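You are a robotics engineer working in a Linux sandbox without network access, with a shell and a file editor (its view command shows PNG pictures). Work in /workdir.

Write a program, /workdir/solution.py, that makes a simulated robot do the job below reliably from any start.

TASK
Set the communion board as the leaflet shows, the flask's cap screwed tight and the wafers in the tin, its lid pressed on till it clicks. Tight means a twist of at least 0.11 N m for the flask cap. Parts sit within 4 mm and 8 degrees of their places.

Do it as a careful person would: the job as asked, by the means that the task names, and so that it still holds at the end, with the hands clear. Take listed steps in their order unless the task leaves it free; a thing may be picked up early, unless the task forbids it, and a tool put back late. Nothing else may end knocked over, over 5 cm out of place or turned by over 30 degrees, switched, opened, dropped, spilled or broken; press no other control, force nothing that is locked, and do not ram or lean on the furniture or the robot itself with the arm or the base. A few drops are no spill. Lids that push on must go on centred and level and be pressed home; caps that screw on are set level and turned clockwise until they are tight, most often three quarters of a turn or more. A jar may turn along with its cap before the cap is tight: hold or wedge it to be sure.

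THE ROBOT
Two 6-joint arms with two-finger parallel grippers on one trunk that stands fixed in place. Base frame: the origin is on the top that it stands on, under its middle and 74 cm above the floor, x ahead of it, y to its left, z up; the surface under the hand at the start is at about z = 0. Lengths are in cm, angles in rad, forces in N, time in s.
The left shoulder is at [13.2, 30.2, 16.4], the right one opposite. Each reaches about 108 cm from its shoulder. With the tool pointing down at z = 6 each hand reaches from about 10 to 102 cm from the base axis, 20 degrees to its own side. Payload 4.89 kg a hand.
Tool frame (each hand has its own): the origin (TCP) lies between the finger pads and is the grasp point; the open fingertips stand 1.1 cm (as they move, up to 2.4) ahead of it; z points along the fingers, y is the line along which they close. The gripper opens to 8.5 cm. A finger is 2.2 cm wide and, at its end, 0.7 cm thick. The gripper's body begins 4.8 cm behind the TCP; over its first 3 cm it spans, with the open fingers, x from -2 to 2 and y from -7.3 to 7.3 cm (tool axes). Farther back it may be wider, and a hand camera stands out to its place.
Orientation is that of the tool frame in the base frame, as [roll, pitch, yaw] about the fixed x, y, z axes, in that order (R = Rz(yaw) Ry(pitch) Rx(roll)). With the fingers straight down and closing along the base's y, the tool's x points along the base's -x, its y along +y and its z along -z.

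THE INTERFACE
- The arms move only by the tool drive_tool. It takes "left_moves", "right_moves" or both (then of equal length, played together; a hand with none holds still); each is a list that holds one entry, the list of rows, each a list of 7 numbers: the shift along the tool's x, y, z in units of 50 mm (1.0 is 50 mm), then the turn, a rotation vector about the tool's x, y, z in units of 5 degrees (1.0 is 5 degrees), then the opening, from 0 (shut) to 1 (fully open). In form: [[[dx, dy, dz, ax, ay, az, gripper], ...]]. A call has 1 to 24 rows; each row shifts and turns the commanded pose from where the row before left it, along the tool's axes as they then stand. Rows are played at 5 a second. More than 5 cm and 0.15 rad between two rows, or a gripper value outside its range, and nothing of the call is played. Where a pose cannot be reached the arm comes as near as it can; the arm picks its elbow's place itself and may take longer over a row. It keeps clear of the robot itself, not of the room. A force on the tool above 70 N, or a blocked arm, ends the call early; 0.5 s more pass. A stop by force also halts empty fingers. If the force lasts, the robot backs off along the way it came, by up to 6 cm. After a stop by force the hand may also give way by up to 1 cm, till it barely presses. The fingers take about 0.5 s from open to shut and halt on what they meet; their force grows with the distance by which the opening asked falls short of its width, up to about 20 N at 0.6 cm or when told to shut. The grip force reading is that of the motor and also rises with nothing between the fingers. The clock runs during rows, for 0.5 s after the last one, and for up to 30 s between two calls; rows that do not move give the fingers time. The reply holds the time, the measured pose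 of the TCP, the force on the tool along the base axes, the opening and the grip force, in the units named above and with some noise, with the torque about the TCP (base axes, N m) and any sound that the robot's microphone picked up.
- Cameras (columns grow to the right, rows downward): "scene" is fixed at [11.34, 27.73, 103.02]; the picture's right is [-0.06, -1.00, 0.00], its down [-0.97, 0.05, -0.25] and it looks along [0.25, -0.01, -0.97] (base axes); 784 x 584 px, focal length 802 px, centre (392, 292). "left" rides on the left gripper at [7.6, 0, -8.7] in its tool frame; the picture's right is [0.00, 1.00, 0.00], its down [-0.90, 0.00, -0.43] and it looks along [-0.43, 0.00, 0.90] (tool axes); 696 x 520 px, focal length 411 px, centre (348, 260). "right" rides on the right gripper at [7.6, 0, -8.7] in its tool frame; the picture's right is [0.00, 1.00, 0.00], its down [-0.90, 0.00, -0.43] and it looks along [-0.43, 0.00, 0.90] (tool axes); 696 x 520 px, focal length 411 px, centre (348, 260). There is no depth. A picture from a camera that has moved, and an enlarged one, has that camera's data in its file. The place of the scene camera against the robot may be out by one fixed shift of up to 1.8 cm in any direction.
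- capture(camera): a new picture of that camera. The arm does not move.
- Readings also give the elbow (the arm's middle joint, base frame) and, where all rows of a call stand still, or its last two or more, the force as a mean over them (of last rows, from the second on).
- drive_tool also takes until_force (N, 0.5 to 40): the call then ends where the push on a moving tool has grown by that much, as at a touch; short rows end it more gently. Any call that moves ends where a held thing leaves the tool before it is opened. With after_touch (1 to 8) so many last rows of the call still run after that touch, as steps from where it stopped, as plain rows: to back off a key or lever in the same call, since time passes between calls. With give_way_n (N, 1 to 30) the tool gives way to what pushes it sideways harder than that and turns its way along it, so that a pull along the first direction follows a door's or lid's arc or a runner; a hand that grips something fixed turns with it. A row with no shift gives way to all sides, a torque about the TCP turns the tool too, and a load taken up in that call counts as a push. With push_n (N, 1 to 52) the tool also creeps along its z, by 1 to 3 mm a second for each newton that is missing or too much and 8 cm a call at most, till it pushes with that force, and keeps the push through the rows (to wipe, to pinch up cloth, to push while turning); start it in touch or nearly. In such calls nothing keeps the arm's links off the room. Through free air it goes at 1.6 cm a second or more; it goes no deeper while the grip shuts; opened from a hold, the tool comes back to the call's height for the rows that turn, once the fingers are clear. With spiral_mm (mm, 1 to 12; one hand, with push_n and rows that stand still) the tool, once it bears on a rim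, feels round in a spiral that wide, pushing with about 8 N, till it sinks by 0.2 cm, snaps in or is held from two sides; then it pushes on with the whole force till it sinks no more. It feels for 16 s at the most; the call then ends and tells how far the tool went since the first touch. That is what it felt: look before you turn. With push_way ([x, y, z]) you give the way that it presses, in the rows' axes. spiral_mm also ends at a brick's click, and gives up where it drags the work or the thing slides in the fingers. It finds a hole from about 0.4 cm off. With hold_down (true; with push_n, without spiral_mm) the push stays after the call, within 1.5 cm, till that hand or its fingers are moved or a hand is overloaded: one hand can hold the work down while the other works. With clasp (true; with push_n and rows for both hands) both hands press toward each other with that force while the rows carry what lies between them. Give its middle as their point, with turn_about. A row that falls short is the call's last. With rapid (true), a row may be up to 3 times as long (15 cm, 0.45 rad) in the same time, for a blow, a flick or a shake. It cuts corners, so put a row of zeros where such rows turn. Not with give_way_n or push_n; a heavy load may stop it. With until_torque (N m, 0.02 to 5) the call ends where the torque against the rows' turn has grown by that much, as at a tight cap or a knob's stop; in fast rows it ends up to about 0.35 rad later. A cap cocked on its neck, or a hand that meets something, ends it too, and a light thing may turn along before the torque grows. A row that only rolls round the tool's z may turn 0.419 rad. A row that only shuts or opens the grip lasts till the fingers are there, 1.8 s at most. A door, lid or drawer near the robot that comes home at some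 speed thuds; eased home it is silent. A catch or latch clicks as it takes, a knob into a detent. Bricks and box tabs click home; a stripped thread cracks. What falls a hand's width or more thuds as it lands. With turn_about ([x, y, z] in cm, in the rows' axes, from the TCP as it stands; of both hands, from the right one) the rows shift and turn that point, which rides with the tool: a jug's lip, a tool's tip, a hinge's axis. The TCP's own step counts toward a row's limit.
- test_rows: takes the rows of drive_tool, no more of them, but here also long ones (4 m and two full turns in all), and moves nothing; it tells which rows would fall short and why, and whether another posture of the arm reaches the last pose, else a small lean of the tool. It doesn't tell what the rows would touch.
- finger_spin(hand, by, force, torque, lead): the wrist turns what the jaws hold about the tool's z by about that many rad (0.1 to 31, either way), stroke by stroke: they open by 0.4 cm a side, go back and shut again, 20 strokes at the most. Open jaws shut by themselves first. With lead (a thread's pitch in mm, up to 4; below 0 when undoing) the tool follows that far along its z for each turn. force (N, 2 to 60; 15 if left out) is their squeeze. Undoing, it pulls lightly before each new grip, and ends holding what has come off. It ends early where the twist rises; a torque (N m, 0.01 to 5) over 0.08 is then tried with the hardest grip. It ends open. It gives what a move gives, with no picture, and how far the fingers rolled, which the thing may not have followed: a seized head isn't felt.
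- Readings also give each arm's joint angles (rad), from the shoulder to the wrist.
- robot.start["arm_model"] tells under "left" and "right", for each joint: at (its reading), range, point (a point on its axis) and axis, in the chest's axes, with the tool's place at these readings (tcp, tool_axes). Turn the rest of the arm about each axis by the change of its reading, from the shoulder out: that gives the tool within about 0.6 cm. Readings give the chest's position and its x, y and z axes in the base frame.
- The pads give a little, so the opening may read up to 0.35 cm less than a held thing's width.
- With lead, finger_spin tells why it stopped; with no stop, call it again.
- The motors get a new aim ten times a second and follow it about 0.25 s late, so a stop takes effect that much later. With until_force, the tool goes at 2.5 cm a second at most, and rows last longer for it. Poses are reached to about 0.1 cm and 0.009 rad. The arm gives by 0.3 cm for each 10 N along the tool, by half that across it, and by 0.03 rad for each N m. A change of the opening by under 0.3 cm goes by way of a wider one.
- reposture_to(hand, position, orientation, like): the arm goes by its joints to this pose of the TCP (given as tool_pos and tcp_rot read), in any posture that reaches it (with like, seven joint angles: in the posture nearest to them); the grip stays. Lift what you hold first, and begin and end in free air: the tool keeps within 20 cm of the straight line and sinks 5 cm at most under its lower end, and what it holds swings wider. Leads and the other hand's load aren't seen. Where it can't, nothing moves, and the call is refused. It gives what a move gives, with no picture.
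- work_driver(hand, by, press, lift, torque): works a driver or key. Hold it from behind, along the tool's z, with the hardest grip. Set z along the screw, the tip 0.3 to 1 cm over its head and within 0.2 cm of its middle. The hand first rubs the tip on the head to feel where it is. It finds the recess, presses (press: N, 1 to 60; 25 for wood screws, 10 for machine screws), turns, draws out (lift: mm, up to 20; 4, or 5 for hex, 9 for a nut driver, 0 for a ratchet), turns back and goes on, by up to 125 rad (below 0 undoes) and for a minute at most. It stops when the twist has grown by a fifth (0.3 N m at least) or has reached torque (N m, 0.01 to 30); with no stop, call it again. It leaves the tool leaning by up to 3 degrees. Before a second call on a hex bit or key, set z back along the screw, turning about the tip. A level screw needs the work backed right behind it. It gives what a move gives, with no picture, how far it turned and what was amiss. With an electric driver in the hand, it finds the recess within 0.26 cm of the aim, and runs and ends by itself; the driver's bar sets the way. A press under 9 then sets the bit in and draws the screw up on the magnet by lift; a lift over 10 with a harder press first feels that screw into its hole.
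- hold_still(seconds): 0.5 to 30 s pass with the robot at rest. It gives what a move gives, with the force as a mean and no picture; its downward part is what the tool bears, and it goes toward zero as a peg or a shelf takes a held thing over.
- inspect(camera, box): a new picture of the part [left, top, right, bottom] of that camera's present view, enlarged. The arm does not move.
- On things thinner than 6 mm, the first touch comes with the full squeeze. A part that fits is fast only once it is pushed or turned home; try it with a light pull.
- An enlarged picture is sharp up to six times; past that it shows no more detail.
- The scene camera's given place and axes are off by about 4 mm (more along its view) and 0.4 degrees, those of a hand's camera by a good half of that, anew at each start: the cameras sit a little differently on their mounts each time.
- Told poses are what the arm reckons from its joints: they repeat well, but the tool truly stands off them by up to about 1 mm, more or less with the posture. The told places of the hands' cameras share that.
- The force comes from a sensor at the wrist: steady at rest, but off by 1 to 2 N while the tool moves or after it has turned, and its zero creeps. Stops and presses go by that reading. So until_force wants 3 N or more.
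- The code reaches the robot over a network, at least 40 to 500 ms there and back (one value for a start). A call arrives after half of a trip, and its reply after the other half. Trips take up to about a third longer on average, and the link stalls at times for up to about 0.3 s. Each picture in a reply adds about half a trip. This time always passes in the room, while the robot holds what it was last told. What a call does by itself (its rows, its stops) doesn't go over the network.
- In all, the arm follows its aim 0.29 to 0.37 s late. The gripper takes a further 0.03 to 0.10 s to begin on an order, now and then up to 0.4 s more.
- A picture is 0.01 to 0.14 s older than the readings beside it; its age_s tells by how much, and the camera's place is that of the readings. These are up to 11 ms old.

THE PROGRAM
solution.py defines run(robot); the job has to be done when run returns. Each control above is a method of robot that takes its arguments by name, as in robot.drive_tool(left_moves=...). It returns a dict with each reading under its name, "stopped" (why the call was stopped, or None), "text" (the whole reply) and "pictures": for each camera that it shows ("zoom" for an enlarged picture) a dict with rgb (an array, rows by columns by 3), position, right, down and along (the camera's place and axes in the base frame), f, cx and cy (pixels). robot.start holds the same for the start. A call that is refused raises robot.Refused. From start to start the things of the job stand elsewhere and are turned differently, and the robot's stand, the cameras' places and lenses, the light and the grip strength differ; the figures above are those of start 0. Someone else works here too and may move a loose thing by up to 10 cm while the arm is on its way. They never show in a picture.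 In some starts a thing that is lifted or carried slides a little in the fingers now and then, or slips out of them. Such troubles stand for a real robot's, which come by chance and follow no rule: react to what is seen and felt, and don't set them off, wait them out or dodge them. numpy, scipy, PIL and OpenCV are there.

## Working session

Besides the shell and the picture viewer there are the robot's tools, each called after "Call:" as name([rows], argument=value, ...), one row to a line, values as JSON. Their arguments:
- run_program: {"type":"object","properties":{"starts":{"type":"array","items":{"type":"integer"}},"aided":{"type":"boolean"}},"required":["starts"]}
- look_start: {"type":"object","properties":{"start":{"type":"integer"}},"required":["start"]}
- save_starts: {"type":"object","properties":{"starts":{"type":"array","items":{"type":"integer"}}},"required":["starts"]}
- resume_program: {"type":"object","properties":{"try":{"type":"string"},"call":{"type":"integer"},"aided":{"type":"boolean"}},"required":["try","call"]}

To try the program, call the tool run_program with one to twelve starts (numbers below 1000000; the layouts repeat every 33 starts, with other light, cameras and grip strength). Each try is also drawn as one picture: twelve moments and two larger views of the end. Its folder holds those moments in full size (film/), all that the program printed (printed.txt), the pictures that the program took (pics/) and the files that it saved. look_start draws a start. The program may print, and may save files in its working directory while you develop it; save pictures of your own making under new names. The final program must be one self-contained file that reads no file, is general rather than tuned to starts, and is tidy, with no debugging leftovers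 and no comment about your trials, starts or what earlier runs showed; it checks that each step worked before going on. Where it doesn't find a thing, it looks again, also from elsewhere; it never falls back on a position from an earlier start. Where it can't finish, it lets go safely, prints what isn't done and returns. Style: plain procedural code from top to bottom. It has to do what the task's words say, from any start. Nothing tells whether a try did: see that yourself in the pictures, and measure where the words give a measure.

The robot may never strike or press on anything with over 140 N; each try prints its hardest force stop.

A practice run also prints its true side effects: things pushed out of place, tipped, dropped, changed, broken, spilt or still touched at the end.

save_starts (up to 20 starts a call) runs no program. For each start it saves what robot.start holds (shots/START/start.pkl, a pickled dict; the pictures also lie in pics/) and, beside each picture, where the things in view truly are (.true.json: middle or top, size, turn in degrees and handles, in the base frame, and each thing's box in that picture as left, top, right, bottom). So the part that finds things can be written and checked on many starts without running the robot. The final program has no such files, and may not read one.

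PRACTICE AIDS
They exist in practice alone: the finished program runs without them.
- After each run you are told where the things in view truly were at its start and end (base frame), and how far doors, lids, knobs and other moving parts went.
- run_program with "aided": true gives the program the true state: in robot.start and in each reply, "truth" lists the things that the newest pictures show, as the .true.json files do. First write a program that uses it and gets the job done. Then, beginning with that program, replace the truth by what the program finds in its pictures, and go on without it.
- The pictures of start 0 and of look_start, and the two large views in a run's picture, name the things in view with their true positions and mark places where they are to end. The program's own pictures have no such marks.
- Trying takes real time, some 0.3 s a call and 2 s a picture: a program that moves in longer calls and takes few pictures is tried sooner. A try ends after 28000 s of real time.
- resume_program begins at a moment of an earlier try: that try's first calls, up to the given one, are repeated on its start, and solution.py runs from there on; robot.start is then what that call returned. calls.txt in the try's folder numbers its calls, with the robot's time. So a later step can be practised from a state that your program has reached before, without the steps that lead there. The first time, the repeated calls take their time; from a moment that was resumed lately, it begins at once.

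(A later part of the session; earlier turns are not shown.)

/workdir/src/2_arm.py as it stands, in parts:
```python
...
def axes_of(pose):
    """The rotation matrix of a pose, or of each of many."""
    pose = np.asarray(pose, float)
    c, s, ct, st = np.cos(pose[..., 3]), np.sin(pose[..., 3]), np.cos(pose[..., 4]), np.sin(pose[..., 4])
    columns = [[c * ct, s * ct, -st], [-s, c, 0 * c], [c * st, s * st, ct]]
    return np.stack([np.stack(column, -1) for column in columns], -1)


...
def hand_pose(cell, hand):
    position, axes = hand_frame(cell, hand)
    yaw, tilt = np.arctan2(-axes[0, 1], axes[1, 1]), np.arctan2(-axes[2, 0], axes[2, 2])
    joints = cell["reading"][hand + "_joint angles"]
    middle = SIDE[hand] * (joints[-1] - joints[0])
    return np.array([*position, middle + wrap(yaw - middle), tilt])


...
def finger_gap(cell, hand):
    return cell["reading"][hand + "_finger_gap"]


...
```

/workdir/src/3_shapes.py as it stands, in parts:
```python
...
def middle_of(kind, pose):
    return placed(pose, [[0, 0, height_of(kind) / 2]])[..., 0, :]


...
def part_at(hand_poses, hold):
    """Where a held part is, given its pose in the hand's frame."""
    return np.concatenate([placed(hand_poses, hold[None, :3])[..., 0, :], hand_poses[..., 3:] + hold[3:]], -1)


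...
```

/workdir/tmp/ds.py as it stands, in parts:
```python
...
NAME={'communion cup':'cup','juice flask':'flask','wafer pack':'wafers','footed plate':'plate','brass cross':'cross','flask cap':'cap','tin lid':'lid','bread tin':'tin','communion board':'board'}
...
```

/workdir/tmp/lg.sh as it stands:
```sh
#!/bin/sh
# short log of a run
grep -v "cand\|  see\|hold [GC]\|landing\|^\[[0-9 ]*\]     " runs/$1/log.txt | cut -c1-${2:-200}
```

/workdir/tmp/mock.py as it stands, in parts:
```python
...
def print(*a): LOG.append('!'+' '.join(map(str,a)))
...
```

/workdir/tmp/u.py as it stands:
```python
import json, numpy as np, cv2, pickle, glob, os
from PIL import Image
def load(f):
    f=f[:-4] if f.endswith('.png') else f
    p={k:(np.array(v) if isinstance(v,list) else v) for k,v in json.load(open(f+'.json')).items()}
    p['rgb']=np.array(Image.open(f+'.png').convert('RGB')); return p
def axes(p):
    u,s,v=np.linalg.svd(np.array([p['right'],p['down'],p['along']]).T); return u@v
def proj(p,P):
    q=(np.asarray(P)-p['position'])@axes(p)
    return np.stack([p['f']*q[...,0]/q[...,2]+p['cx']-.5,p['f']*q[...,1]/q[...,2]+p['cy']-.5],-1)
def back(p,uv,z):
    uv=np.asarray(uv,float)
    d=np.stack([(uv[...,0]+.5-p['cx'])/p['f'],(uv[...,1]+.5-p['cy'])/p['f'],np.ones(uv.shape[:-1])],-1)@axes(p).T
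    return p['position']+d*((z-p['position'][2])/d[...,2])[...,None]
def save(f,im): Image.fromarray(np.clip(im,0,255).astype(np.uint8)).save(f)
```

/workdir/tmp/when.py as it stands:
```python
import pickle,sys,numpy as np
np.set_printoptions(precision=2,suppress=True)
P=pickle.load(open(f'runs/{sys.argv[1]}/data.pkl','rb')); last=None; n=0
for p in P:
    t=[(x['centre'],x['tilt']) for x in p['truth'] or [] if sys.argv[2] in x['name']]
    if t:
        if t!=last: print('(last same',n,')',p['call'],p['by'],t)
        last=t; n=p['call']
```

```bash
cd /workdir && cat > tmp/slides.py <<'E'
exec(open('tmp/ds.py').read())
import glob
np.set_printoptions(precision=2)
for d in sorted(glob.glob('runs/0*')):
    try: P=pickle.load(open(d+'/data.pkl','rb'))
    except Exception: continue
    first=None; rep=False
    for p in P:
        try:
            c=p['cell']
            if not c['load'] or not p.get('truth'): first=None; rep=False; continue
            h=list(c['load'])[0]; L=c['load'][h]; here=hand_pose(c,h); est=middle_of(L['kind'],part_at(here,L['hold']))
            T=[x for x in p['truth'] if NAME.get(x['name'])==L['kind'].split()[-1]]
            if not T: continue
            t=min(T,key=lambda x:np.linalg.norm(est-x['centre'])); v=(t['centre']-here[:3])@axes_of(here)
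            if p['by']=='pick_up': first=v; rep=False; continue
            F=c['reading'][h+'_ft_force']
            if first is not None and not rep and (np.linalg.norm(v-first)>0.45 or np.linalg.norm(F)>7):
                print(d[5:],p['call'],p['by'],L['kind'],v-first,'tilt',t['tilt'],'F',F,'gap',finger_gap(c,h)); rep=True
        except Exception as e: pass
E
python3 tmp/slides.py 2>&1 | tail -90
```

```text
019_start10 62 line_up flask [-0.01  0.13 -0.01] tilt 0 F [-4.1, -1.0, 6.8] gap 3.56
019_start10 365 line_up cup [ 0.03 -0.14 -0.02] tilt 1 F [-3.9, -2.5, 6.4] gap 3.08
019_start10 391 line_up cup [ 0.02 -0.12  0.02] tilt 0 F [8.3, 1.7, -10.6] gap 3.12
019_start5 223 line_up tin [-0.03  0.04  0.1 ] tilt 0 F [1.8, 5.3, 5.7] gap 5.08
019_start5 375 line_up cross [ 0.05 -0.05 -0.95] tilt 0 F [-1.2, -0.5, -2.4] gap 0.6
019_start7 204 line_up cross [-0.08  0.02 -1.25] tilt 0 F [-0.3, -0.9, -1.6] gap 0.6
019_start7 324 line_up cup [ 0.02 -0.17 -0.  ] tilt 1 F [-4.8, -6.2, -10.6] gap 3.16
019_start8 398 line_up cup [-0.1  -0.08  0.46] tilt 4 F [0.1, -0.4, 0.4] gap 3.08
019_start9 55 line_up flask [-0.   -0.02  0.01] tilt 0 F [11.1, -3.8, 0.1] gap 3.53
025_start3 106 line_up tin [ 0.02  0.1  -0.02] tilt 0 F [-2.5, -0.3, -8.2] gap 5.07
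025_start3 265 line_up cross [-0.02  0.01  0.02] tilt 82 F [-3.8, -2.1, -15.6] gap 0.61
025_start3 292 line_up cross [ 0.09 -0.08  0.03] tilt 12 F [-5.7, -1.4, -7.5] gap 0.61
025_start3 346 line_up cup [ 0.1  -0.13  0.08] tilt 0 F [2.8, 0.3, 13.3] gap 3.08
025_start5 157 line_up tin [-0.04 -0.09 -0.01] tilt 0 F [-3.1, -4.7, -7.1] gap 5.08
025_start5 204 line_up lid [ 0.03 -0.04  0.09] tilt 1 F [-1.6, -5.1, -5.7] gap 5.28
025_start6 153 line_up tin [ 0.05 -0.07 -0.46] tilt 3 F [-0.1, -1.2, -0.6] gap 5.08
025_start7 164 line_up tin [-0.41 -0.03  0.14] tilt 2 F [-3.6, -4.6, -9.7] gap 5.0
025_start7 316 line_up plate [ 0.01 -0.05 -0.01] tilt 0 F [2.4, -5.9, -6.4] gap 5.76
025_start8 1130 line_up cross [ 0.08 -0.1  -0.85] tilt 0 F [1.6, -3.4, -0.4] gap 0.59
025_start8 1231 line_up cross [ 0.    0.09 -0.05] tilt 0 F [-2.4, -1.1, -7.1] gap 0.59
025_start8 1299 line_up cup [-0.04  0.1  -0.  ] tilt 0 F [3.8, 1.4, 6.7] gap 3.15
028_start11 224 line_up tin [-0.06 -0.    0.02] tilt 0 F [1.6, 6.2, -10.7] gap 5.09
028_start11 307 line_up lid [-0.15  0.01  0.01] tilt 0 F [1.7, 7.0, -12.2] gap 5.28
028_start11 503 line_up cup [-0.07  0.05  0.05] tilt 0 F [0.2, 5.1, -8.1] gap 3.08
028_start15 373 line_up cross [-0.12  0.04 -0.57] tilt 0 F [-2.7, 0.1, -1.7] gap 0.59
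028_start8 445 line_up cross [ 0.03  0.04 -0.14] tilt 0 F [-4.1, 6.0, -1.9] gap 0.59
029_start13 72 line_up flask [-0.12 -0.08 -0.65] tilt 9 F [-0.4, 0.5, -0.8] gap 3.57
029_start18 132 line_up cap [ 0.06 -0.06  0.06] tilt 0 F [3.6, 0.9, -6.8] gap 2.64
029_start18 258 line_up wafers [ 0.01  0.08 -0.02] tilt 1 F [-4.2, -0.9, 7.2] gap 3.44
029_start18 381 line_up cross [-0.02 -0.09 -0.03] tilt 0 F [4.2, 0.4, -9.0] gap 0.61
029_start19 272 line_up lid [ 0.02 -0.03 -0.52] tilt 1 F [0.5, 0.8, -0.2] gap 5.21
029_start20 240 line_up lid [-0.02  0.03  0.04] tilt 0 F [8.5, 3.0, 4.4] gap 5.21
029_start21 354 line_up cup [ 0.01 -0.09  0.03] tilt 0 F [2.3, -6.0, 5.3] gap 3.07
029_start21 405 line_up cup [ 0.03 -0.09  0.17] tilt 3 F [-2.4, 4.9, -5.2] gap 3.07
029_start22 71 line_up flask [-0.05  0.   -0.45] tilt 1 F [4.5, -2.7, 2.4] gap 3.52
029_start23 687 line_up cross [ 0.05 -0.04 -0.97] tilt 0 F [-0.1, -2.2, -0.2] gap 0.6
031_start22 232 line_up lid [-0.04 -0.   -0.57] tilt 1 F [-1.5, -0.1, -0.6] gap 5.15
031_start23 89 line_up flask [-0.61  0.02  0.13] tilt 180 F [3.2, -1.2, 28.8] gap 3.56
031_start24 182 line_up tin [-0.   -0.05  0.03] tilt 0 F [9.1, 0.4, -4.8] gap 4.99
031_start25 67 line_up flask [-0.17  0.    0.06] tilt 1 F [5.1, -5.8, 1.5] gap 3.52
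031_start25 216 line_up lid [-0.06 -0.03 -0.03] tilt 0 F [2.3, -6.4, -5.6] gap 5.2
031_start25 281 line_up cross [-0.08  0.07 -0.05] tilt 1 F [5.9, -6.9, 1.4] gap 0.61
031_start26 249 line_up lid [ 0.14  0.06 -0.05] tilt 0 F [-4.0, 3.7, -5.0] gap 5.28
032_start29 421 line_up cup [ 0.06  0.02 -0.  ] tilt 0 F [-6.4, -3.3, 1.0] gap 3.13
032_start31 639 line_up cup [ 0.01 -0.05  0.1 ] tilt 41 F [2.0, -8.1, 1.2] gap 3.08
033_start101 719 line_up cross [0.01 0.02 0.01] tilt 0 F [5.0, -8.0, 5.2] gap 0.61
033_start101 823 line_up cup [-14.67  23.6   -7.38] tilt 0 F [-2.4, 2.4, -2.8] gap 3.31
033_start109 2943 line_up lid [ 0.05 -0.   -0.03] tilt 0 F [-7.9, -2.1, 1.5] gap 5.25
033_start109 3009 line_up cross [-0.24  0.07 -0.62] tilt 0 F [-2.8, 0.1, 0.3] gap 0.6
033_start109 3115 line_up cup [0.05 0.08 0.41] tilt 4 F [-15.8, -4.2, 3.4] gap 3.07
033_start112 356 line_up cup [0.02 0.09 0.52] tilt 3 F [-0.7, 3.9, -1.2] gap 3.07
033_start122 161 line_up flask [ 0.45 -0.   -0.22] tilt 0 F [-1.4, -3.9, -1.3] gap 3.5
033_start122 605 line_up cup [ 0.06 -0.09  0.02] tilt 2 F [4.9, 2.3, 5.0] gap 3.15
033_start99 275 line_up cross [ 0.01  0.11 -0.07] tilt 0 F [-2.9, 1.6, 8.8] gap 0.59
033_start99 388 line_up cup [0.07 0.01 0.02] tilt 1 F [2.1, -1.8, -9.5] gap 3.13
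038_start1025 111 line_up cap [ 0.1  -0.15  0.06] tilt 1 F [5.2, -3.3, 12.3] gap 2.63
038_start1025 353 line_up cross [-0.05 -0.19 -0.1 ] tilt 0 F [3.8, -2.6, 8.8] gap 0.59
038_start1025 424 line_up cup [-0.04  0.19  0.02] tilt 1 F [-5.4, 3.9, -10.3] gap 3.15
038_start1054 367 line_up cross [ 0.08  0.01 -0.04] tilt 0 F [6.5, -4.9, -1.0] gap 0.59
038_start1054 460 line_up cup [-0.08 -0.01 -0.02] tilt 0 F [-6.3, 5.2, -0.6] gap 3.13
039_start1037 122 line_up cap [ 0.   -0.07 -0.02] tilt 1 F [-2.9, 6.4, 3.2] gap 2.65
039_start1037 224 line_up tin [-0.03  0.05  0.02] tilt 0 F [2.7, -5.5, -4.2] gap 5.08
039_start1037 251 line_up wafers [-0.05 -0.06 -0.02] tilt 0 F [2.9, -7.6, -3.6] gap 3.43
039_start1037 308 line_up plate [ 0.01 -0.02  0.  ] tilt 0 F [2.8, -5.7, -4.7] gap 5.81
039_start1037 465 line_up cup [-0.08 -0.06 -0.  ] tilt 1 F [3.3, -7.2, -3.3] gap 3.08
040_start1026 312 line_up cross [ 0.14 -0.01 -2.61] tilt 0 F [-1.2, -4.1, 37.4] gap 0.61
040_start1027 225 line_up tin [0.01 0.06 0.03] tilt 0 F [8.6, 5.9, -3.0] gap 5.04
040_start1028 56 line_up flask [ 0.08 -0.11  0.05] tilt 0 F [0.1, 0.5, -8.2] gap 3.6
040_start1028 187 line_up tin [ 0.01 -0.06  0.01] tilt 0 F [-0.9, -0.1, 13.2] gap 5.04
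040_start1028 237 line_up lid [ 0.01 -0.    0.02] tilt 0 F [-1.4, -1.4, 15.6] gap 5.25
040_start1028 322 line_up cross [-0.05  0.04 -0.75] tilt 0 F [0.7, -1.0, -1.8] gap 0.61
040_start1032 52 line_up flask [ 0.07  0.   -0.02] tilt 1 F [-1.3, 8.7, 8.0] gap 3.51
040_start1032 338 line_up cup [0.01 0.03 0.  ] tilt 0 F [2.8, -13.0, -12.9] gap 3.12
040_start1034 174 line_up tin [0.01 0.01 0.01] tilt 0 F [5.9, -3.5, -3.0] gap 5.08
040_start1034 318 line_up cross [-0.04 -0.06 -0.58] tilt 0 F [-0.2, -0.1, -1.9] gap 0.61
```

```bash
cd /workdir && cat tmp/ds.py | head -70; cat src/4_see.py
```

```text
import sys,time; sys.path.insert(0,'tmp')
import u as U, glob, pickle, json
import numpy as np
np.set_printoptions(precision=3,suppress=True,linewidth=200)
for f in sorted(glob.glob('src/[1-9]_*.py')): exec(compile(open(f).read(),f,'exec'))
NAME={'communion cup':'cup','juice flask':'flask','wafer pack':'wafers','footed plate':'plate','brass cross':'cross','flask cap':'cap','tin lid':'lid','bread tin':'tin','communion board':'board'}
def mkcell(s):
    st=pickle.load(open(f'shots/{s%33}/start.pkl','rb'))
    return dict(robot=None,reading=st,heard='',gap={h:8.5 for h in SIDE},base={h:np.add(st['arm_model'][h]['point'][0],st['chest position']) for h in SIDE},tints={},mount={})
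def truth(T):
    return [dict(kind=NAME[t['name']],pose=np.array([*t['centre'][:2],0,np.radians(t['yaw']),0])) for t in T if t['name'] in NAME]
def dataset(s):
    D,T=pickle.load(open(f'runs/013_start{s}/data.pkl','rb')); cell=mkcell(s)
    fs=[f for f in sorted(glob.glob(f'runs/013_start{s}/pics/*.png')) if '000_' not in f]; V=[]
    for d,f in zip(D,fs):
        d['rgb']=U.load(f)['rgb']; cell['reading']=d['reading']
        v=view_of(cell,d['cam'],d); v.update(tag=d['tag'],rgb=d['rgb'],file=f); V.append(v)
    return cell,V,truth(T)
def draw(v,things,k=2,mask=True,occl=False):
    im=v['rgb'].astype(float); im=(im/255)**.7*255
    if mask: im[v['range']<900]=im[v['range']<900]*.6+[60,0,60]
    im=cv2.resize(im.astype(np.uint8),None,fx=k,fy=k,interpolation=cv2.INTER_CUBIC)
    for t in things:
        p,n=outline(v,t['kind'],t['pose'],[o for o in things if o is not t] if occl else ())
        for q in project(v,placed(t['pose'],p)):
            if abs(q).max()<2000: cv2.circle(im,tuple(int(round(a)) for a in (q+.5)*k-.5),1,(0,255,255),-1)
    return im
def crop(v,t,things=None,k=4,size=400,**kw):
    c=(project(v,middle_of(t['kind'],t['pose']))+.5)*k
    return cv2.getRectSubPix(draw(v,things or [t],k,**kw),(size,size),tuple(np.round(c)+.5))
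def sheet(ims,cols,f='tmp/a.png'):
    h=max(i.shape[0] for i in ims); w=max(i.shape[1] for i in ims)
    W=np.zeros((h*-(-len(ims)//cols),w*cols,3),np.uint8)
    for i,m in enumerate(ims): W[h*(i//cols):,w*(i%cols):][:m.shape[0],:m.shape[1]]=m
    U.save(f,W)
def calibrated(s):
    cell,V,T=dataset(s); M=pickle.load(open('tmp/mounts.pkl','rb'))
    V=[remounted(v,M[s,v['camera']][5:]) if (s,v['camera']) in M else v for v in V]
    return cell,V,T
def runviews(d,sel=None):
    P=pickle.load(open(f'{d}/data.pkl','rb'))
    fs=sorted([f for f in glob.glob(f'{d}/pics/*.png') if '/000_' not in f],key=lambda f:int(f.split('/')[-1].split('_')[0])); V=[]; tints={}
    assert len(fs)==len(P),(len(fs),len(P))
    for i,(p,f) in enumerate(zip(P,fs)):
        if sel and not sel(p) and i>2: continue
        cell=dict(p['cell'],tints=tints,views=[]); pic=dict(p['pic'],rgb=U.load(f)['rgb'])
        v=view_of(cell,p['cam'],pic); v.update(rgb=pic['rgb'],file=f,cell=cell,call=p['call'],by=p['by'],truth=p['truth'])
        if not sel or sel(p): V.append(v)
    return V
def surveyset(d,upto=10):
    """first views of a run, remounted, with the cell just before take_stock and the truth"""
    P=pickle.load(open(f'{d}/data.pkl','rb')); last=P[upto-1]['call']
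    V=runviews(d,lambda p:p['call']<=last); cell=dict(P[10]['cell'],tints=V[-1]['cell']['tints'])
    cell['views']=[remounted(v,cell['mount'].get(v['camera'],np.zeros(6))) for v in V]
    cell['things']=[cell['board']]; cell['fallen']=set()
    s=int(d.split('start')[1]); T=truth(json.load(open(f'shots/{s%33}/pics/000_right.true.json'))['things'])
    for v in V:
        for u in truth(v['truth'] or []):
            if not any(np.linalg.norm(u['pose'][:2]-w['pose'][:2])<1 for w in T): T.append(u)
    cell['load']={}
    return cell,cell['views'],T
def allruns():
    import os
    return list({int(d.split('start')[1]):d for d in sorted(glob.glob('runs/*_start*')) if os.path.exists(d+'/data.pkl') and d>'runs/024'}.values())


# ---------------------------------------------------------------- pictures

def robot_balls(cell):
    """The whole robot as it now stands."""
    balls = [beads(a, b, r + 1.5, 16) for a, b, r in TRUNK]
    for hand in SIDE:
        pose = hand_pose(cell, hand)
        balls += [links_of(posture(cell, hand, pose[None]), "column", "shoulder", "upper", "fore", "wrist")[0],
                  carried(pose, hand_balls(finger_gap(cell, hand)))]
    return np.concatenate(balls)


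def free_range(cell, view, shape):
    """For each pixel, how far the camera sees before the robot is in the way."""
    rows, columns = np.mgrid[1.5:shape[0]:4, 1.5:shape[1]:4]
    rays = np.dstack([columns - view["centre"][0], rows - view["centre"][1], np.full(rows.shape, view["f"])])
    rays = np.float32(rays @ view["axes"].T / np.linalg.norm(rays, axis=-1, keepdims=True))
    reach = np.full(rows.shape, 999, np.float32)
    for *centre, radius in robot_balls(cell):
        offset = np.float32(centre - view["position"])
        away = np.linalg.norm(offset)
        if away > radius + 3:
            hit = rays @ offset > np.sqrt(away ** 2 - radius ** 2)
            reach[hit] = np.minimum(reach[hit], away)
    reach = cv2.morphologyEx(reach, cv2.MORPH_OPEN, cv2.getStructuringElement(cv2.MORPH_ELLIPSE, (11, 11)))
    return cv2.resize(reach, shape[::-1], interpolation=cv2.INTER_NEAREST)


def table_tint(cell, camera, tints):
    """The colour in which this camera shows the table top: the greenest of the common ones in its pictures so far."""
    counts, ticks, _ = np.histogram2d(*tints[::9].T, np.arange(-0.45, 0.25, 0.005))
    counts = cell["tints"][camera] = cell["tints"].get(camera, 0) + ndimage.gaussian_filter(counts, 3)
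    red, blue = np.meshgrid(ticks[:-1] + 0.0025, ticks[:-1] + 0.0025, indexing="ij")
    best = np.argmax(counts * (counts > 0.1 * counts.max()) * np.exp(-12 * red - 8 * blue))
    return np.float32([red.flat[best], blue.flat[best]]) + 0.003


def has_colour(tint, name):
    (start, end), width = np.float32(COLOURS[name][:2]), COLOURS[name][2]
    share = np.clip((tint - start) @ (end - start) / ((end - start) ** 2).sum(), 0, 1)
    return np.hypot(*np.moveaxis(tint - start - share[..., None] * (end - start), -1, 0)) < width


def colour_masks(cell, view, rgb):
    """Which pixels show each colour.  The light's own colour varies, and is judged by the table top round about."""
    soft = np.log(cv2.GaussianBlur(rgb, (0, 0), 1.2) + 8)
    tint, bright = soft[..., ::2] - soft[..., 1:2], soft.max(-1) > np.log(36)
    tint -= table_tint(cell, view["camera"], tint[bright & (view["range"] > 900)])
    table = np.float32(has_colour(tint, "table") & bright & (view["range"] > 900))
    tint -= cv2.blur(tint * table[..., None], (121, 121)) / (cv2.blur(table, (121, 121))[..., None] + 0.03)
    masks = {name: np.uint8(has_colour(tint, name) & bright) for name in COLOURS}
    washed_out = soft[..., 1] > np.log(223)
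    masks["cream"] |= washed_out & (tint[..., 1] > -0.3)
    masks["gold"] |= washed_out & (tint[..., 1] < -0.25)
    return masks


def view_of(cell, camera, picture):
    """Work a picture up into what the finders use: colour masks, edges and the camera's place."""
    turn, _, back = np.linalg.svd(np.array([picture["right"], picture["down"], picture["along"]], float).T)
    view = {"camera": camera, "told": (np.array(picture["position"], float), turn @ back), "f": picture["f"],
            "centre": np.array([picture["cx"], picture["cy"]]) - 0.5}
    view = remounted(view, cell["mount"].get(camera, np.zeros(6)))
    rgb = np.asarray(picture["rgb"], np.float32)
    view["range"] = free_range(cell, view, rgb.shape[:2])
    view.update(colour_masks(cell, view, rgb))
    shade = np.log(cv2.GaussianBlur(rgb, (0, 0), 0.7) + 20)
    view["shade"] = np.dstack([shade.mean(-1), shade[..., 0] - shade[..., 1], 0.7 * (shade[..., 2] - shade[..., 1])])
    gx, gy = (cv2.Sobel(view["shade"], -1, *order, scale=1 / 8) for order in ((1, 0), (0, 1)))
    xx, yy, xy = (cv2.GaussianBlur((a * b).sum(-1), (0, 0), 1.2) for a, b in ((gx, gx), (gy, gy), (gx, gy)))
    view["grain"] = np.dstack([xx - yy, 2 * xy]) / (xx + yy + 0.03 ** 2)[..., None]
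    return view


def remounted(view, fix):
    """The same view with the camera shifted and turned a little on its mount."""
    position, axes = view["told"]
    return dict(view, position=position + axes @ fix[:3], axes=axes @ Rotation.from_rotvec(fix[3:]).as_matrix())


def project(view, points):
    seen = (points - view["position"]) @ view["axes"]
    return view["f"] * seen[..., :2] / np.maximum(seen[..., 2:], 0.5) + view["centre"]


def sample(image, pixels):
    """Values of an image at a table of pixels; zero outside it."""
    return cv2.remap(image, np.float32(np.clip(pixels, -9, 9999)), None, cv2.INTER_LINEAR)


def in_sight(view, points):
    """Which of a table of points lie in the picture and are not hidden by the robot."""
    return sample(view["range"], project(view, points)) > np.linalg.norm(points - view["position"], axis=-1)


# ---------------------------------------------------------------- matching shapes to pictures

def clear_of(view, points, things):
    """Which points are not hidden by these things."""
    sight = view["position"] - points
    rays = points + np.geomspace(0.3, 11, 14)[:, None, None] * sight / np.linalg.norm(sight, axis=1, keepdims=True)
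    clear = np.ones(len(points), bool)
    for thing in things:
        clear &= distance_to(thing["kind"], thing["pose"], rays).min(0) > -0.04
    return clear


def outline(view, kind, pose, others=()):
    """The lines of a thing that show in a view: points in its own frame, and their normals in the picture."""
    rows = edges_of(kind)
    sight = (view["position"] - pose[:3]) @ axes_of(pose) - rows[:, :3]
    one, two = (sight * rows[:, 6:9]).sum(1) > 0, (sight * rows[:, 9:12]).sum(1) > 0
    rows = rows[np.where(rows[:, 12] > 0, one | two, one ^ two)]
    rows = rows[clear_of(view, placed(pose, rows[:, :3]), [*others, {"kind": kind, "pose": pose}])]
    points = placed(pose, rows[:, :3])
    along = project(view, placed(pose, rows[:, :3] + 0.01 * rows[:, 3:6])) - project(view, points)
    return rows[:, :3], along[:, ::-1] * [1, -1] / (np.linalg.norm(along, axis=1, keepdims=True) + 1e-9)


def likeness(views, kind, pose, shifts=np.zeros((1, 3)), others=(), any_colour=False):
    """How well edges and colour agree with a thing at this pose plus each shift, and how well it is in sight."""
    total, weight = np.zeros(len(shifts)), np.zeros(len(shifts))
    core = placed(pose, core_of(kind)) + shifts[:, None]
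    for view in views:
        if not in_sight(view, core[::7]).any():
            continue
        points, normals = outline(view, kind, pose, others)
        if len(points) < 8:
            continue
        points = placed(pose, points) + shifts[:, None]
        shown = in_sight(view, points)
        core_shown = in_sight(view, core) & clear_of(view, placed(pose, core_of(kind)), others)
        grain = sample(view["grain"], project(view, points))
        agree = grain[..., 0] * (normals[:, 0] ** 2 - normals[:, 1] ** 2) + grain[..., 1] * 2 * normals.prod(1)
        edges = (agree * shown).sum(1) / (shown.sum(1) + 1)
        colour = (sample(view[KIT[kind]["colour"]], project(view, core)) * core_shown).sum(1) / (core_shown.sum(1) + 1)
        sharpness = min(1.5, view["f"] / np.linalg.norm(pose[:3] - view["position"]) / 10)
        worth = shown.mean(1) * core_shown.mean(1) * sharpness ** 2
        total += worth * edges * np.clip(colour / KIT[kind].get("share", 0.6), any_colour, 1)
        weight += worth
    return total / (weight + 0.05), weight


def nearest_edges(view, kind, pose, reach, others):
    """Pair a thing's outline with the edges found within reach (pixels) across it."""
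    points, normals = outline(view, kind, pose, others)
    if len(points) == 0:
        return points, normals, normals, np.zeros(0)
    pixels, shown = project(view, placed(pose, points)), in_sight(view, placed(pose, points)[None])[0]
    steps = np.arange(-reach - 1, reach + 1.1, 0.5)
    across = pixels[:, None] + steps[:, None] * normals[:, None]
    shown &= sample(view["range"], across).min(1) > 0
    profile = sum(sample(view["shade"], across + aside * normals[:, None, ::-1] * [1, -1]) for aside in (-1.5, 0, 1.5))
    slope = np.linalg.norm(profile[:, 2:] - profile[:, :-2], axis=-1) / 3
    before, here, after, steps = slope[:, :-2], slope[:, 1:-1], slope[:, 2:], steps[2:-2]
    merit = ((here > before) & (here >= after)) * here ** 2 / (here ** 2 + 0.04 ** 2) * np.exp(-(steps / reach) ** 2)
    best = np.arange(len(points)), merit.argmax(1)
    offset = (steps + 0.25 * (after - before) / np.maximum(2 * here - before - after, 1e-6))[best]
    keep = shown & (merit[best] > 0.05)
    return points[keep], normals[keep], (pixels + offset[:, None] * normals)[keep], merit[best][keep]


def fit(layout, start, spread, reaches=(6, 4, 2.5, 1.5, 1.5), others=()):
    """Adjust values, each expected within its spread, till outlines lie on the edges in the pictures.

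    layout(values) lists (view, kind, pose).
    """
    start, spread = np.array(start, float), np.array(spread, float)
    values = start.copy()
    for reach in reaches:
        pairs = [nearest_edges(view, kind, pose, reach, others) for view, kind, pose in layout(values)]
        merit = np.concatenate([pair[3] for pair in pairs])
        misses = [np.concatenate([((project(view, placed(pose, points)) - found) * normals).sum(1)
                                  for (view, _, pose), (points, normals, found, _) in zip(layout(trial), pairs)])
                  for trial in [values, *(values + 0.01 * np.diag(spread))]]
        slopes, step = (np.array(misses[1:]) - misses[0]) / 0.01, np.zeros(len(values))
        for _ in range(4):
            weighted = slopes * merit / (1 + ((misses[0] + step @ slopes) / (0.4 * reach)) ** 2) / 4
            step = -np.linalg.solve(weighted @ slopes.T + np.eye(len(values)),
                                    weighted @ misses[0] + (values - start) / spread)
        values = values + step * spread
    return values


def fit_pose(views, kind, pose, spread=(1, 1, 0.001, 0.2, 0.001), **options):
    """Refine a thing's pose; by default it only slides and turns on what it stands on."""
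    return fit(lambda values: [(view, kind, values) for view in views], pose, spread, **options)


# ---------------------------------------------------------------- finding things

def ground_grid(low, high, step, z):
    x, y = np.meshgrid(np.arange(low[0], high[0], step), np.arange(low[1], high[1], step), indexing="ij")
    return np.dstack([x, y, np.full(x.shape, z)])


def nearby(reach):
    """Level shifts on a fine grid."""
    return ground_grid((-reach, -reach), (reach + 0.01, reach + 0.01), max(reach, 1) / 14, 0).reshape(-1, 3)


def share_of(views, colour, points):
    """For a table of points, in what share of the views that see them they show this colour."""
    shown = [in_sight(view, points) for view in views]
    hits = sum(sample(view[colour], project(view, points)) * seen for view, seen in zip(views, shown))
    return hits / np.maximum(sum(shown), 1)


def find_board(views, others=()):
    """The board's pose and how well it matches."""
    grid = ground_grid(*WORK_AREA, 0.5, BOARD_TOP)
    evidence = np.float32(share_of(views, "wood", grid) - share_of(views, "table", grid))
    patch, guesses = ground_grid((-15, -15), (15.1, 15.1), 0.5, 1.2), []
    for yaw in np.arange(0, np.pi, np.pi / 60):
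        stencil = np.clip(0.5 - 2 * distance_to("board", np.array([0, 0, 0, yaw, 0]), patch), 0, 1)
        cover = cv2.filter2D(evidence, -1, np.float32(stencil), borderType=cv2.BORDER_CONSTANT)
        guesses.append((cover.max(), *grid.reshape(-1, 3)[cover.argmax(), :2], yaw))
    _, x, y, yaw = max(guesses)
    poses = [fit_pose(views, "board", [x, y, 0, yaw + turn, 0], reaches=(12, 8, 5, 3, 2), others=others)
             for turn in (0, np.pi)]
    scores = [likeness(views, "board", pose, others=others)[0][0] for pose in poses]
    return poses[np.argmax(scores)], max(scores)


def has_hole(views, kind, pose):
    """Whether a dark spot shows in the middle of a thing's top, as on a nut that is otherwise much like the cap."""
    disc = [pose[0], pose[1], top_of(kind, pose)] + np.linspace(0.1, 0.8, 8)[:, None, None] * spokes(12)
    shades = [sample(view["shade"], project(view, disc))[..., 0] for view in views if in_sight(view, disc).all()]
    return np.median([np.median(shade[5:]) - shade[:4].min() for shade in shades] or [0]) > 0.35


def candidates(views, kind, ground, tilt=0.0, count=8):
    """The likeliest poses of a part that rests at this tilt over one of these points: (score, weight, pose).

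    A lying part scores less if the table shows where its axis should be, as when it is taken end for end.
    """
    upright_round = is_round(kind) and abs(np.sin(tilt)) < 0.01
    yaws = [0.0] if upright_round else np.arange(0, np.pi if tilt == 0 else 2 * np.pi, np.pi / 12)
    probe = 0.9 * height_of(kind) if upright_round else middle_of(kind, resting(kind, 0, 0, tilt=tilt))[2]
    spots = np.concatenate([part[share_of(views, KIT[kind]["colour"], part[None] + probe * UP)[0] > 0.4]
                            for part in np.array_split(ground, len(ground) // 30000 + 1)])
    tiles, guesses = (spots // [6, 6, 1]) @ [1, 100, 10000], []
    for tile in np.unique(tiles):
        group = spots[tiles == tile]
        for yaw in yaws:
            pose = resting(kind, *group.mean(0), yaw, tilt)
            scores = likeness(views, kind, pose, group - group.mean(0))[0]
            guesses += [(scores[index], group[index], pose + [*(group[index] - group.mean(0)), 0, 0])
                        for index in np.argsort(-scores)[:12] if scores[index] > 0.15]
    taken, found = [], []
    for _, spot, pose in sorted(guesses, key=lambda guess: -guess[0]):
        if len(taken) < count and all(np.linalg.norm(spot - other) > 2 for other in taken):
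            taken.append(spot)
            near = [view for view in views if in_sight(view, spot[None, None] + probe * UP)[0, 0]] or views
            pose = fit_pose(near, kind, pose, reaches=(4, 2.5, 1.5))
            score, weight = likeness(views, kind, pose)
            spine = placed(pose, np.outer(np.linspace(0.05, 0.95, 10) * height_of(kind), UP))
            hollow = 0.5 * share_of(views, "table", spine[None]).max() if tilt else 0.0
            found.append((score[0] * (1 - hollow), weight[0], pose))
    return sorted(found, key=lambda entry: -entry[0])
```

```bash
cd /workdir && cat src/6_stock.py; sh tmp/lg.sh 040_start1034 170 | awk '/cross/{p=1} p' | head -70
```

```text
# ---------------------------------------------------------------- keeping track of things

def look(cell, hand):
    view = view_of(cell, hand, cell["robot"].capture(camera=hand)["pictures"][hand])
    if not cell["load"]:
        carve(cell, view)
        cell["views"] = cell["views"][-12:] + [view]
    return view


def loose_parts(cell, kind=""):
    return [thing for thing in cell["things"]
            if thing["kind"] in GRIP and "step" not in thing and thing["kind"].endswith(kind)]


def missing_kinds(cell):
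    have = [name_of(thing["kind"]) for thing in [*cell["things"], *cell["load"].values()]]
    return [kind for kind in GRIP if have.count(kind) < sum(step[0] == kind for step in STEPS)]


def seat_pose(cell, step):
    _, place, foot, _ = step
    board = cell["board"]["pose"]
    return np.array([*placed(board, [[*place, foot]])[0], board[3], 0])


def seated_part(cell, step, hand):
    """A step's part as it sits when it has just been set in its place.  A cover has yet to be made fast."""
    pose = raised(seat_pose(cell, step), THREAD_LENGTH * (step[0] == "cap"))
    return {"kind": step[0], "pose": pose, "step": step, "set by": hand, "fast": step[0] not in COVERS}


def part_of(cell, step):
    return next((thing for thing in cell["things"] if thing.get("step") == step), None)


def open_steps(cell):
    done = [thing["step"] for thing in cell["things"] if thing.get("fast")]
    return [step for step in STEPS if step not in done]


def set_board(cell, pose):
    """Note where the board is, and with it what has been set on it."""
    cell["board"]["pose"] = pose * [1, 1, 1, 1, 0]
    for thing in cell["things"]:
        if "step" in thing:
            thing["pose"][[0, 1, 3]] = seat_pose(cell, thing["step"])[[0, 1, 3]]


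def open_ground(cell, near=None):
    """Points of the table and the board where a part could rest: not inside a wide stretch of unknown clutter."""
    low, high = WORK_AREA if near is None else (near[:2] - 22, near[:2] + 22)
    ground = ground_grid(low, high, 0.25, 0).reshape(-1, 3)
    bare = ndimage.grey_closing(np.float32(cell["clutter"] == 0), 11)
    ground = ground[ndimage.map_coordinates(bare, (ground[:, :2] - WORK_AREA[0]).T, order=1) > 0.9]
    return ground + BOARD_TOP * UP * (distance_to("board", cell["board"]["pose"], ground + UP) < 0)[:, None]


def take_stock(cell, near=None):
    """Look through the recent pictures for the parts that are missing.  One that fell may lie, or be in its place.

    The best match that is not good enough is kept as a hunch.
    """
    chart_clutter(cell)
    cell.pop("hunch", None)
    ground, found = open_ground(cell, near), []
    for kind in missing_kinds(cell):
        fell = kind in cell["fallen"]
        points = ground[fell | (ground[:, 2] == 0)]
        ways = [(kind, 0.0)] + [(shape, tilt) for shape, tilt in LYING.items() if fell and shape.endswith(kind)]
        for shape, tilt in ways if len(points) else ():
            found += [(score, weight, {"kind": shape, "pose": pose})
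                      for score, weight, pose in candidates(cell["views"], shape, points, tilt)]
        for step in {step[1]: step for step in open_steps(cell)[::-1]}.values():
            if fell and step[0] == kind and not part_of(cell, step):
                thing = seated_part(cell, step, cell["worker"])
                scores, weights = likeness(cell["views"], kind, thing["pose"], nearby(0.25), cell["things"])
                found.append((scores.max(), weights.max() + 0.5, thing))
    for score, weight, thing in sorted(found, key=lambda entry: -entry[0]):
        kind, pose = thing["kind"], thing["pose"]
        apart = thing_gaps(cell["things"], carried(pose, np.pad(core_of(kind), [(0, 0), (0, 1)]))).min()
        if kind == "cap" and pose[4] < 0.1 and has_hole(cell["views"], kind, pose):
            continue
        needed = KIT[kind]["match"] if abs(pose[4]) < 0.1 else KIT[kind].get("lying match", 0.46)
        if name_of(kind) not in missing_kinds(cell) or apart < -0.1 and "step" not in thing:
            continue
        if weight > 0.7 and score > needed + 0.1 * max(1.5 - weight, 0):
            cell["things"].append(thing)
            cell["seen"].add(name_of(kind))
        elif score > 0.85 * needed:
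            cell.setdefault("hunch", pose)
    chart_clutter(cell)


def lose(cell, thing, upset=False):
    """A part is not where it was; until it is found again, the ground round that place counts as taken."""
    cell["things"], cell["views"], cell["last place"] = others_than(cell, thing), [], thing["pose"]
    if upset:
        cell["fallen"].add(name_of(thing["kind"]))
    around = np.linalg.norm(ground_grid(*WORK_AREA, 1.0, 0)[..., :2] - thing["pose"][:2], axis=-1) < 13
    cell["clutter"][around] = np.maximum(cell["clutter"][around], np.ceil(height_of(thing["kind"])))
    chart_clutter(cell)


def look_down_on(cell, place, height, roll):
    """A picture of a place from above, by whichever hand can take it, the wrist turned about this far."""
    for hand in sorted(SIDE, key=lambda hand: hand != cell["worker"]):
        try:
            return look_with(cell, hand, place, height, roll)
        except Setback:
            continue
    raise Setback(f"no hand can look at {np.round(place[:2])}")


def look_with(cell, hand, place, height, roll):
    level = np.arange(-12, 13, 4)
    shifts = np.array(list(product(level, level, (0, 3, 8), (0, -0.5, 0.5), [0])))
    poses = shifts + [place[0], place[1], height, 0, 0]
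    poses[:, 3] += posture(cell, hand, poses)["heading"] + roll
    if hand not in cell["load"]:
        cell["gap"][hand] = WIDE_OPEN
    go_to_best(cell, hand, poses, np.linalg.norm(shifts * [0.3, 0.3, 0.3, 3, 0], axis=1))
    return look(cell, hand)


def search(cell, kinds):
    """Look from more and more places, first where a part was or seemed to be, till none of these kinds is missing."""
    near = cell.pop("last place", cell.pop("hunch", None))
    for roll in () if near is None else (0.0, 2.1, -2.1):
        with suppress(Setback):
            look_down_on(cell, near, 24, roll)
        if roll:
            cell["fallen"].update(kinds)
        if len(cell["views"]) > 1:
            take_stock(cell, near)
        if not set(kinds) & set(missing_kinds(cell)):
            return
    for hand, pose, heading in LOOKOUTS + [("right", pose, 2.6) for pose in OVERVIEW]:
        cell["gap"][hand] = WIDE_OPEN
        with suppress(Setback):
            park = park_pose(cell, OTHER[hand], np.clip(heading, *swing_range(cell, OTHER[hand])))
            go_to(cell, hand, np.array(pose, float), park)
            look(cell, hand)
            take_stock(cell)
        if not set(kinds) & set(missing_kinds(cell)):
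            return
        cell["fallen"].update(missing_kinds(cell))
    raise Setback("not found: " + ", ".join(missing_kinds(cell)))


def recognise(cell, view, thing, extra=(), reach=1.0):
    """Fit a known thing to a new picture: its pose, whether it matches there, and whether it is well in sight."""
    kind, others, shifts = thing["kind"], [*others_than(cell, thing), *extra], nearby(reach)
    scores = likeness([view], kind, thing["pose"], shifts, others)[0] - 0.1 * np.linalg.norm(shifts, axis=1)
    pose = thing["pose"] + [*shifts[scores.argmax()], 0, 0]
    spread = (0.2, 0.2, 0.05 if kind == "board" else 0.001, 0.1, 0.001)
    reaches = (2.5, 1.5, 1.5) if len(turns_of(kind, pose)) > 2 else (8, 5, 3, 2, 1.5)
    pose = fit_pose([view], kind, pose, spread, reaches=reaches, others=others)
    score, weight = likeness([view], kind, pose, others=others)
    return pose, score[0] > 0.8 * KIT[kind]["match"], weight[0] > 1.3


def check_surroundings(cell, view, target):
    """Measure a part from a close picture, and see that the things round it are still there.  Raises if not."""
    pose, matches, _ = recognise(cell, view, target)
    gone = [] if matches else [target]
    for thing in [cell["board"], *loose_parts(cell)]:
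        sight = view["position"] - middle_of(thing["kind"], thing["pose"])
        if thing is not target and thing["kind"] not in cell["doubted"] and np.hypot(*sight[:2]) < 1.2 * sight[2]:
            _, matches, well_seen = recognise(cell, view, thing)
            if well_seen and not matches:
                gone.append(thing)
                cell["doubted"].add(thing["kind"])
    for thing in gone:
        relocate_board(cell) if thing is cell["board"] else lose(cell, thing)
    if gone:
        cell["views"].append(view)
        carve(cell, view)
        raise Setback(f"the {gone[0]['kind']} is not where it was")
    target["pose"] = pose


def is_seated(cell, view, thing):
    pose, matches, _ = recognise(cell, view, thing)
    return matches and np.linalg.norm(pose[:2] - thing["pose"][:2]) < (0.6 if thing["kind"] == "wafers" else 0.4)


def check_board(cell):
    """Look the board over.  A part that shows in its place from none of three sides has to be found and set again."""
    doubtful = list({thing["step"][1]: thing for thing in cell["things"] if "step" in thing}.values())
    for roll in (0.0, 2.1, -2.1):
        view = look_down_on(cell, (doubtful[0] if roll else cell["board"])["pose"], 20, roll)
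        pose, matches, _ = recognise(cell, view, cell["board"])
        set_board(cell, pose) if matches else relocate_board(cell)
        doubtful = [thing for thing in doubtful if not is_seated(cell, view, thing)]
        if not doubtful:
            return
    for thing in doubtful:
        lose(cell, thing, upset=True)
    check_board(cell)


def relocate_board(cell):
    views = []
    for roll in (0.0, 2.1, -2.1):
        views.append(look_down_on(cell, cell["board"]["pose"], 28, roll))
        pose, score = find_board(views)
        if score > KIT["board"]["match"]:
            set_board(cell, pose)
            return
    raise Setback("the board is not to be seen")


def fit_mount(cell, views, values, reaches):
    """Refine the board's pose together with the camera's shift and turn on its mount."""
    return fit(lambda trial: [(remounted(view, trial[5:]), "board", trial[:5]) for view in views], values,
               [1, 1, 0.05, 0.1, 0.001, 0.3, 0.3, 0.3, 0.006, 0.006, 0.006], reaches, others_than(cell, cell["board"]))


def calibrate(cell, hand):
    """Find how a hand's camera really sits on its mount, from pictures of the board with the wrist turned 3 ways."""
    board = cell["board"]
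    views = [look_with(cell, hand, board["pose"], z, roll) for roll, z in ((2.1, 16), (0, 14), (-2.1, 16))]
    seeming = np.concatenate([recognise(cell, view, board, reach=2.0)[0][:3] for view in views])
    effects = np.concatenate([np.hstack([np.eye(3, 2), -view["axes"]]) for view in views])
    x, y, *shift = np.linalg.lstsq(effects, seeming, rcond=None)[0]
    values = fit_mount(cell, views, [x, y, *board["pose"][2:], *shift, 0, 0, 0], (12, 8, 6, 4, 2.5, 1.5))
    for view in views:
        if likeness([remounted(view, values[5:])], "board", values[:5], others=others_than(cell, board))[0] < 0.55:
            relocate_board(cell)
            raise Setback("the board is not where it was")
    values = fit_mount(cell, [view for view in cell["views"] if view["camera"] == hand], values, (2.5, 1.5, 1.5))
    cell["mount"][hand] = values[5:]
    cell["views"] = [remounted(view, cell["mount"].get(view["camera"], np.zeros(6))) for view in cell["views"]]
    set_board(cell, values[:5])


def survey(cell):
    """Lift the left hand out of the way, look the table over with the right, and find the board and the parts."""
    cell["things"], cell["views"] = [], []
    chart_clutter(cell)
    travel(cell, "left", park_pose(cell, "left", heading_of(cell, "left")))
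    for pose in OVERVIEW:
        with suppress(Setback):
            travel(cell, "right", np.array(pose, float))
            look(cell, "right")
    if not cell["views"]:
        raise Setback("the table cannot be looked over")
    pose, score = find_board(cell["views"])
    if score < KIT["board"]["match"]:
        raise Setback("the board is not to be seen")
    cell["board"] = {"kind": "board", "pose": pose}
    cell["things"] = [cell["board"]]
    chart_clutter(cell)
    calibrate(cell, "right")
    take_stock(cell)
[295 498] == do_step ('cross', (-4.2, 3.0), 0.8, 2.4)
[295 498] plan 0.1s cross[34.09 54.16 -0.    0.17 -0.  ] left cost 2.8 pick [34.09 54.16  8.25  0.17  0.  ] park 0.00 
[330 551]   hold B cross [-0.2  0.  -0.   0.   0. ] 0.78 gap 0.61
[342 566] == do_step ('cup', (-8.4, -4.2), 0.8, 2.4)
[342 566] plan 0.3s cup[36.42 23.21  0.   -0.04  0.  ] left cost 1.3 pick [36.42 23.22  4.6   0.48  0.  ] park 0.00 
[364 595] == do_step ('cup', (-2.8, -4.2), 0.8, 2.4)
[364 595] plan 0.3s cup[43.54  2.23  0.    0.02  0.  ] left cost 1.4 pick [43.54  2.23  4.6   0.81  0.  ] park 0.00 
[384 624] == do_step ('cup', (2.8, -4.2), 0.8, 2.4)
[384 624] plan 0.3s cup[45.29  9.46  0.    0.02 -0.  ] left cost 1.6 pick [45.29  9.46  4.6   0.28  0.  ] park 0.00 
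[400 642] !! SETBACK the cup slipped out of the fingers
[405 649] == do_step ('cup', (2.8, -4.2), 0.8, 2.4)
[408 653] stock 5.1s 2 views cup[49.77  4.4   0.    0.01 -0.  ] missing []
[408 653] plan 0.2s cup[49.   -7.73  0.   -0.01  0.  ] left cost 2.2 pick [49.   -7.73  4.6  -0.01  0.  ] park 0.00 
[411 663] !! SETBACK the cup is not where it was
[411 663] == do_step ('cup', (2.8, -4.2), 0.8, 2.4)
[416 668] stock 2.7s 2 views cup[48.92  5.95  1.19  5.49  1.47] missing []
[416 668] plan 0.2s cup[49.   -7.73  0.   -0.01  0.  ] left cost 2.2 pick [49.   -7.73  4.6  -0.01  0.  ] park 0.00 
[442 706] == do_step ('cup', (8.4, -4.2), 0.8, 2.4)
[442 706] plan 2.5s cup[48.92  5.95  1.19  5.49  1.47] left cost 14.1 pick [50.73  4.11  2.74  5.49 -0.79] park 0.00 ASIDE
[449 718] !! SETBACK the fingers met something on the way down to the cup
[449 718]   route left [24.25  8.26 20.   -0.72  0.  ] None 2.5s
[449 718]   route left [-22.39  63.46  64.     2.88   0.  ] None 2.4s
[451 726]   route left [-22.39  63.46  64.     2.88   0.  ] None 2.4s
[451 726] == do_step ('cup', (8.4, -4.2), 0.8, 2.4)
[451 726]   route left [44.88  5.82 27.   -0.49  0.  ] None 2.1s
[451 726]   route left [-22.39  63.46  64.     2.88   0.  ] None 1.9s
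[453 735]   route left [-22.39  63.46  64.     2.88   0.  ] None 2.4s
[453 735]   route left [44.88  5.82 27.    1.61  0.  ] None 2.4s
[453 735]   route left [-22.39  63.46  64.     2.88   0.  ] None 2.2s
[455 744]   route left [-22.39  63.46  64.     2.88   0.  ] None 2.4s
[455 744]   route left [44.88  5.82 27.   -2.59  0.  ] None 2.2s
[455 744]   route left [-22.39  63.46  64.     2.88   0.  ] None 2.7s
[457 754]   route left [-22.39  63.46  64.     2.88   0.  ] None 2.0s
[457 754]   route left [-22.39  63.46  64.     2.88   0.  ] None 2.2s
[459 760]   route left [-22.39  63.46  64.     2.88   0.  ] None 2.0s
[459 760]   route left [-22.39  63.46  64.     2.88   0.  ] None 2.1s
[461 766]   route left [-22.39  63.46  64.     2.88   0.  ] None 2.1s
[461 766]   route left [-22.39  63.46  64.     2.88   0.  ] None 2.9s
[463 773]   route left [-22.39  63.46  64.     2.88   0.  ] None 2.5s
[463 773]   route left [-22.39  63.46  64.     2.88   0.  ] None 2.4s
[465 780]   route left [-22.39  63.46  64.     2.88   0.  ] None 2.0s
[465 780]   route left [41.02 35.4  64.    0.2   0.  ] None 1.6s
[467 786]   route left [41.02 35.4  64.    0.2   0.  ] None 1.4s
[467 786]   route left [41.02 35.4  64.    0.2   0.  ] None 1.6s
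[469 791]   route left [41.02 35.4  64.    0.2   0.  ] None 2.0s
[469 791]   route left [36. 52. 32.  0.  0.] None 2.4s
[469 791]   route left [54. 50. 32.  0.  0.] None 2.3s
[469 791]   route left [36.  46.  32.  -2.2  0. ] None 2.2s
[469 791]   route left [38.  34.  32.  -2.6  0. ] None 1.7s
[469 791]   route left [30.  58.  32.  -1.6  0. ] None 1.8s
[469 791]   route left [-22.39  63.46  64.     2.88   0.  ] None 1.9s
[471 808]   route left [-22.39  63.46  64.     2.88   0.  ] None 1.7s
[471 808]   route left [-22.39  63.46  64.     2.88   0.  ] None 2.1s
[473 814]   route left [-22.39  63.46  64.     2.88   0.  ] None 2.4s
[473 814]   route left [-15.35  70.47  64.     2.6    0.  ] None 2.4s
[475 820]   route left [-15.35  70.47  64.     2.6    0.  ] None 2.4s
[475 820]   route left [-15.35  70.47  64.     2.6    0.  ] None 2.4s
[477 827]   route left [-15.35  70.47  64.     2.6    0.  ] None 2.5s
[477 827]   route left [-15.35  70.47  64.     2.6    0.  ] None 1.7s
[479 834]   route left [-15.35  70.47  64.     2.6    0.  ] None 2.2s
[479 834]   route left [-15.35  70.47  64.     2.6    0.  ] None 2.3s
[481 840]   route left [-15.35  70.47  64.     2.6    0.  ] None 2.6s
[481 840]   route left [-15.35  70.47  64.     2.6    0.  ] None 2.2s
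[483 847]   route left [-15.35  70.47  64.     2.6    0.  ] None 1.8s
[483 847]   route left [-15.35  70.47  64.     2.6    0.  ] None 1.9s
[485 853]   route left [-15.35  70.47  64.     2.6    0.  ] None 2.4s
[485 853]   route left [-15.35  70.47  64.     2.6    0.  ] None 2.0s
[487 860]   route left [-15.35  70.47  64.     2.6    0.  ] None 1.8s
[487 860]   route left [-22.39  63.46  64.     2.88   0.  ] None 1.6s
[489 865]   route left [-22.39  63.46  64.     2.88   0.  ] None 1.8s
```

```bash
cd /workdir && cat dev/trace.py | sed -n 1,200p | grep -n "fails" ; awk '/\[442 706\]/{p=1} /\[451 726\]/{p=0} p' runs/040_start1034/log.txt | cut -c1-200; cat > tmp/t1.py <<'E'
exec(open('tmp/ds.py').read())
F=pickle.load(open('runs/040_start1034/fails.pkl','rb'))
print(len(F), type(F[0]), [type(x) for x in F[0]] if not isinstance(F[0],dict) else F[0].keys())
E
python3 tmp/t1.py; python3 tmp/when.py 040_start1034 cup | tail -6
```

```text
60:        open('log.txt','w').write('\n'.join(_L)+'\n'); _pk.dump(_P,open('data.pkl','wb')); _pk.dump(_F,open('fails.pkl','wb'))
[442 706]   see cup [-0.06 -0.07  0.   -0.  ] 0.87/1.5 
[442 706] == do_step ('cup', (8.4, -4.2), 0.8, 2.4)
[442 706] plan 2.5s cup[48.92  5.95  1.19  5.49  1.47] left cost 14.1 pick [50.73  4.11  2.74  5.49 -0.79] park 0.00 ASIDE
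[445 714]   see cup [-0.05 -0.13  0.    0.01] 0.80/2.2 
[448 715]     l {'until_force': 6} [50.68, 4.03, 4.68] F [0.2, 0.2, -0.2] Tz -0.04 g 4.77 touch  
[449 718] !! SETBACK the fingers met something on the way down to the cup
[449 718]   route left [24.25  8.26 20.   -0.72  0.  ] None 2.5s
[449 718]   route left [-22.39  63.46  64.     2.88   0.  ] None 2.4s
269 <class 'tuple'> [<class 'int'>, <class 'dict'>, <class 'str'>, <class 'numpy.ndarray'>]
(last same 378 ) 384 make_trip [([45.2, 9.4, 1.9], 0), ([48.8, -7.8, 1.9], 0), ([32.8, 11.6, 2.7], 0), ([27.2, 12.0, 2.7], 0)]
(last same 387 ) 395 pick_up [([45.2, 9.4, 1.9], 1), ([48.8, -7.8, 1.9], 0), ([32.8, 11.6, 2.7], 0), ([27.2, 12.0, 2.7], 0)]
(last same 395 ) 405 look_with [([50.0, 4.4, 1.4], 84), ([48.8, -7.8, 1.9], 0), ([32.8, 11.6, 2.7], 0), ([27.2, 12.0, 2.7], 0)]
(last same 419 ) 427 pick_up [([50.0, 4.4, 1.4], 84), ([48.8, -7.6, 1.9], 1), ([32.8, 11.6, 2.7], 0), ([27.2, 12.0, 2.7], 0)]
(last same 427 ) 435 line_up [([50.0, 4.4, 1.4], 84), ([21.6, 12.6, 5.3], 1), ([32.8, 11.6, 2.7], 0), ([27.2, 12.0, 2.7], 0)]
(last same 435 ) 442 make_trip [([50.0, 4.4, 1.4], 84), ([21.7, 12.5, 2.7], 0), ([32.8, 11.6, 2.7], 0), ([27.2, 12.0, 2.7], 0)]
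```

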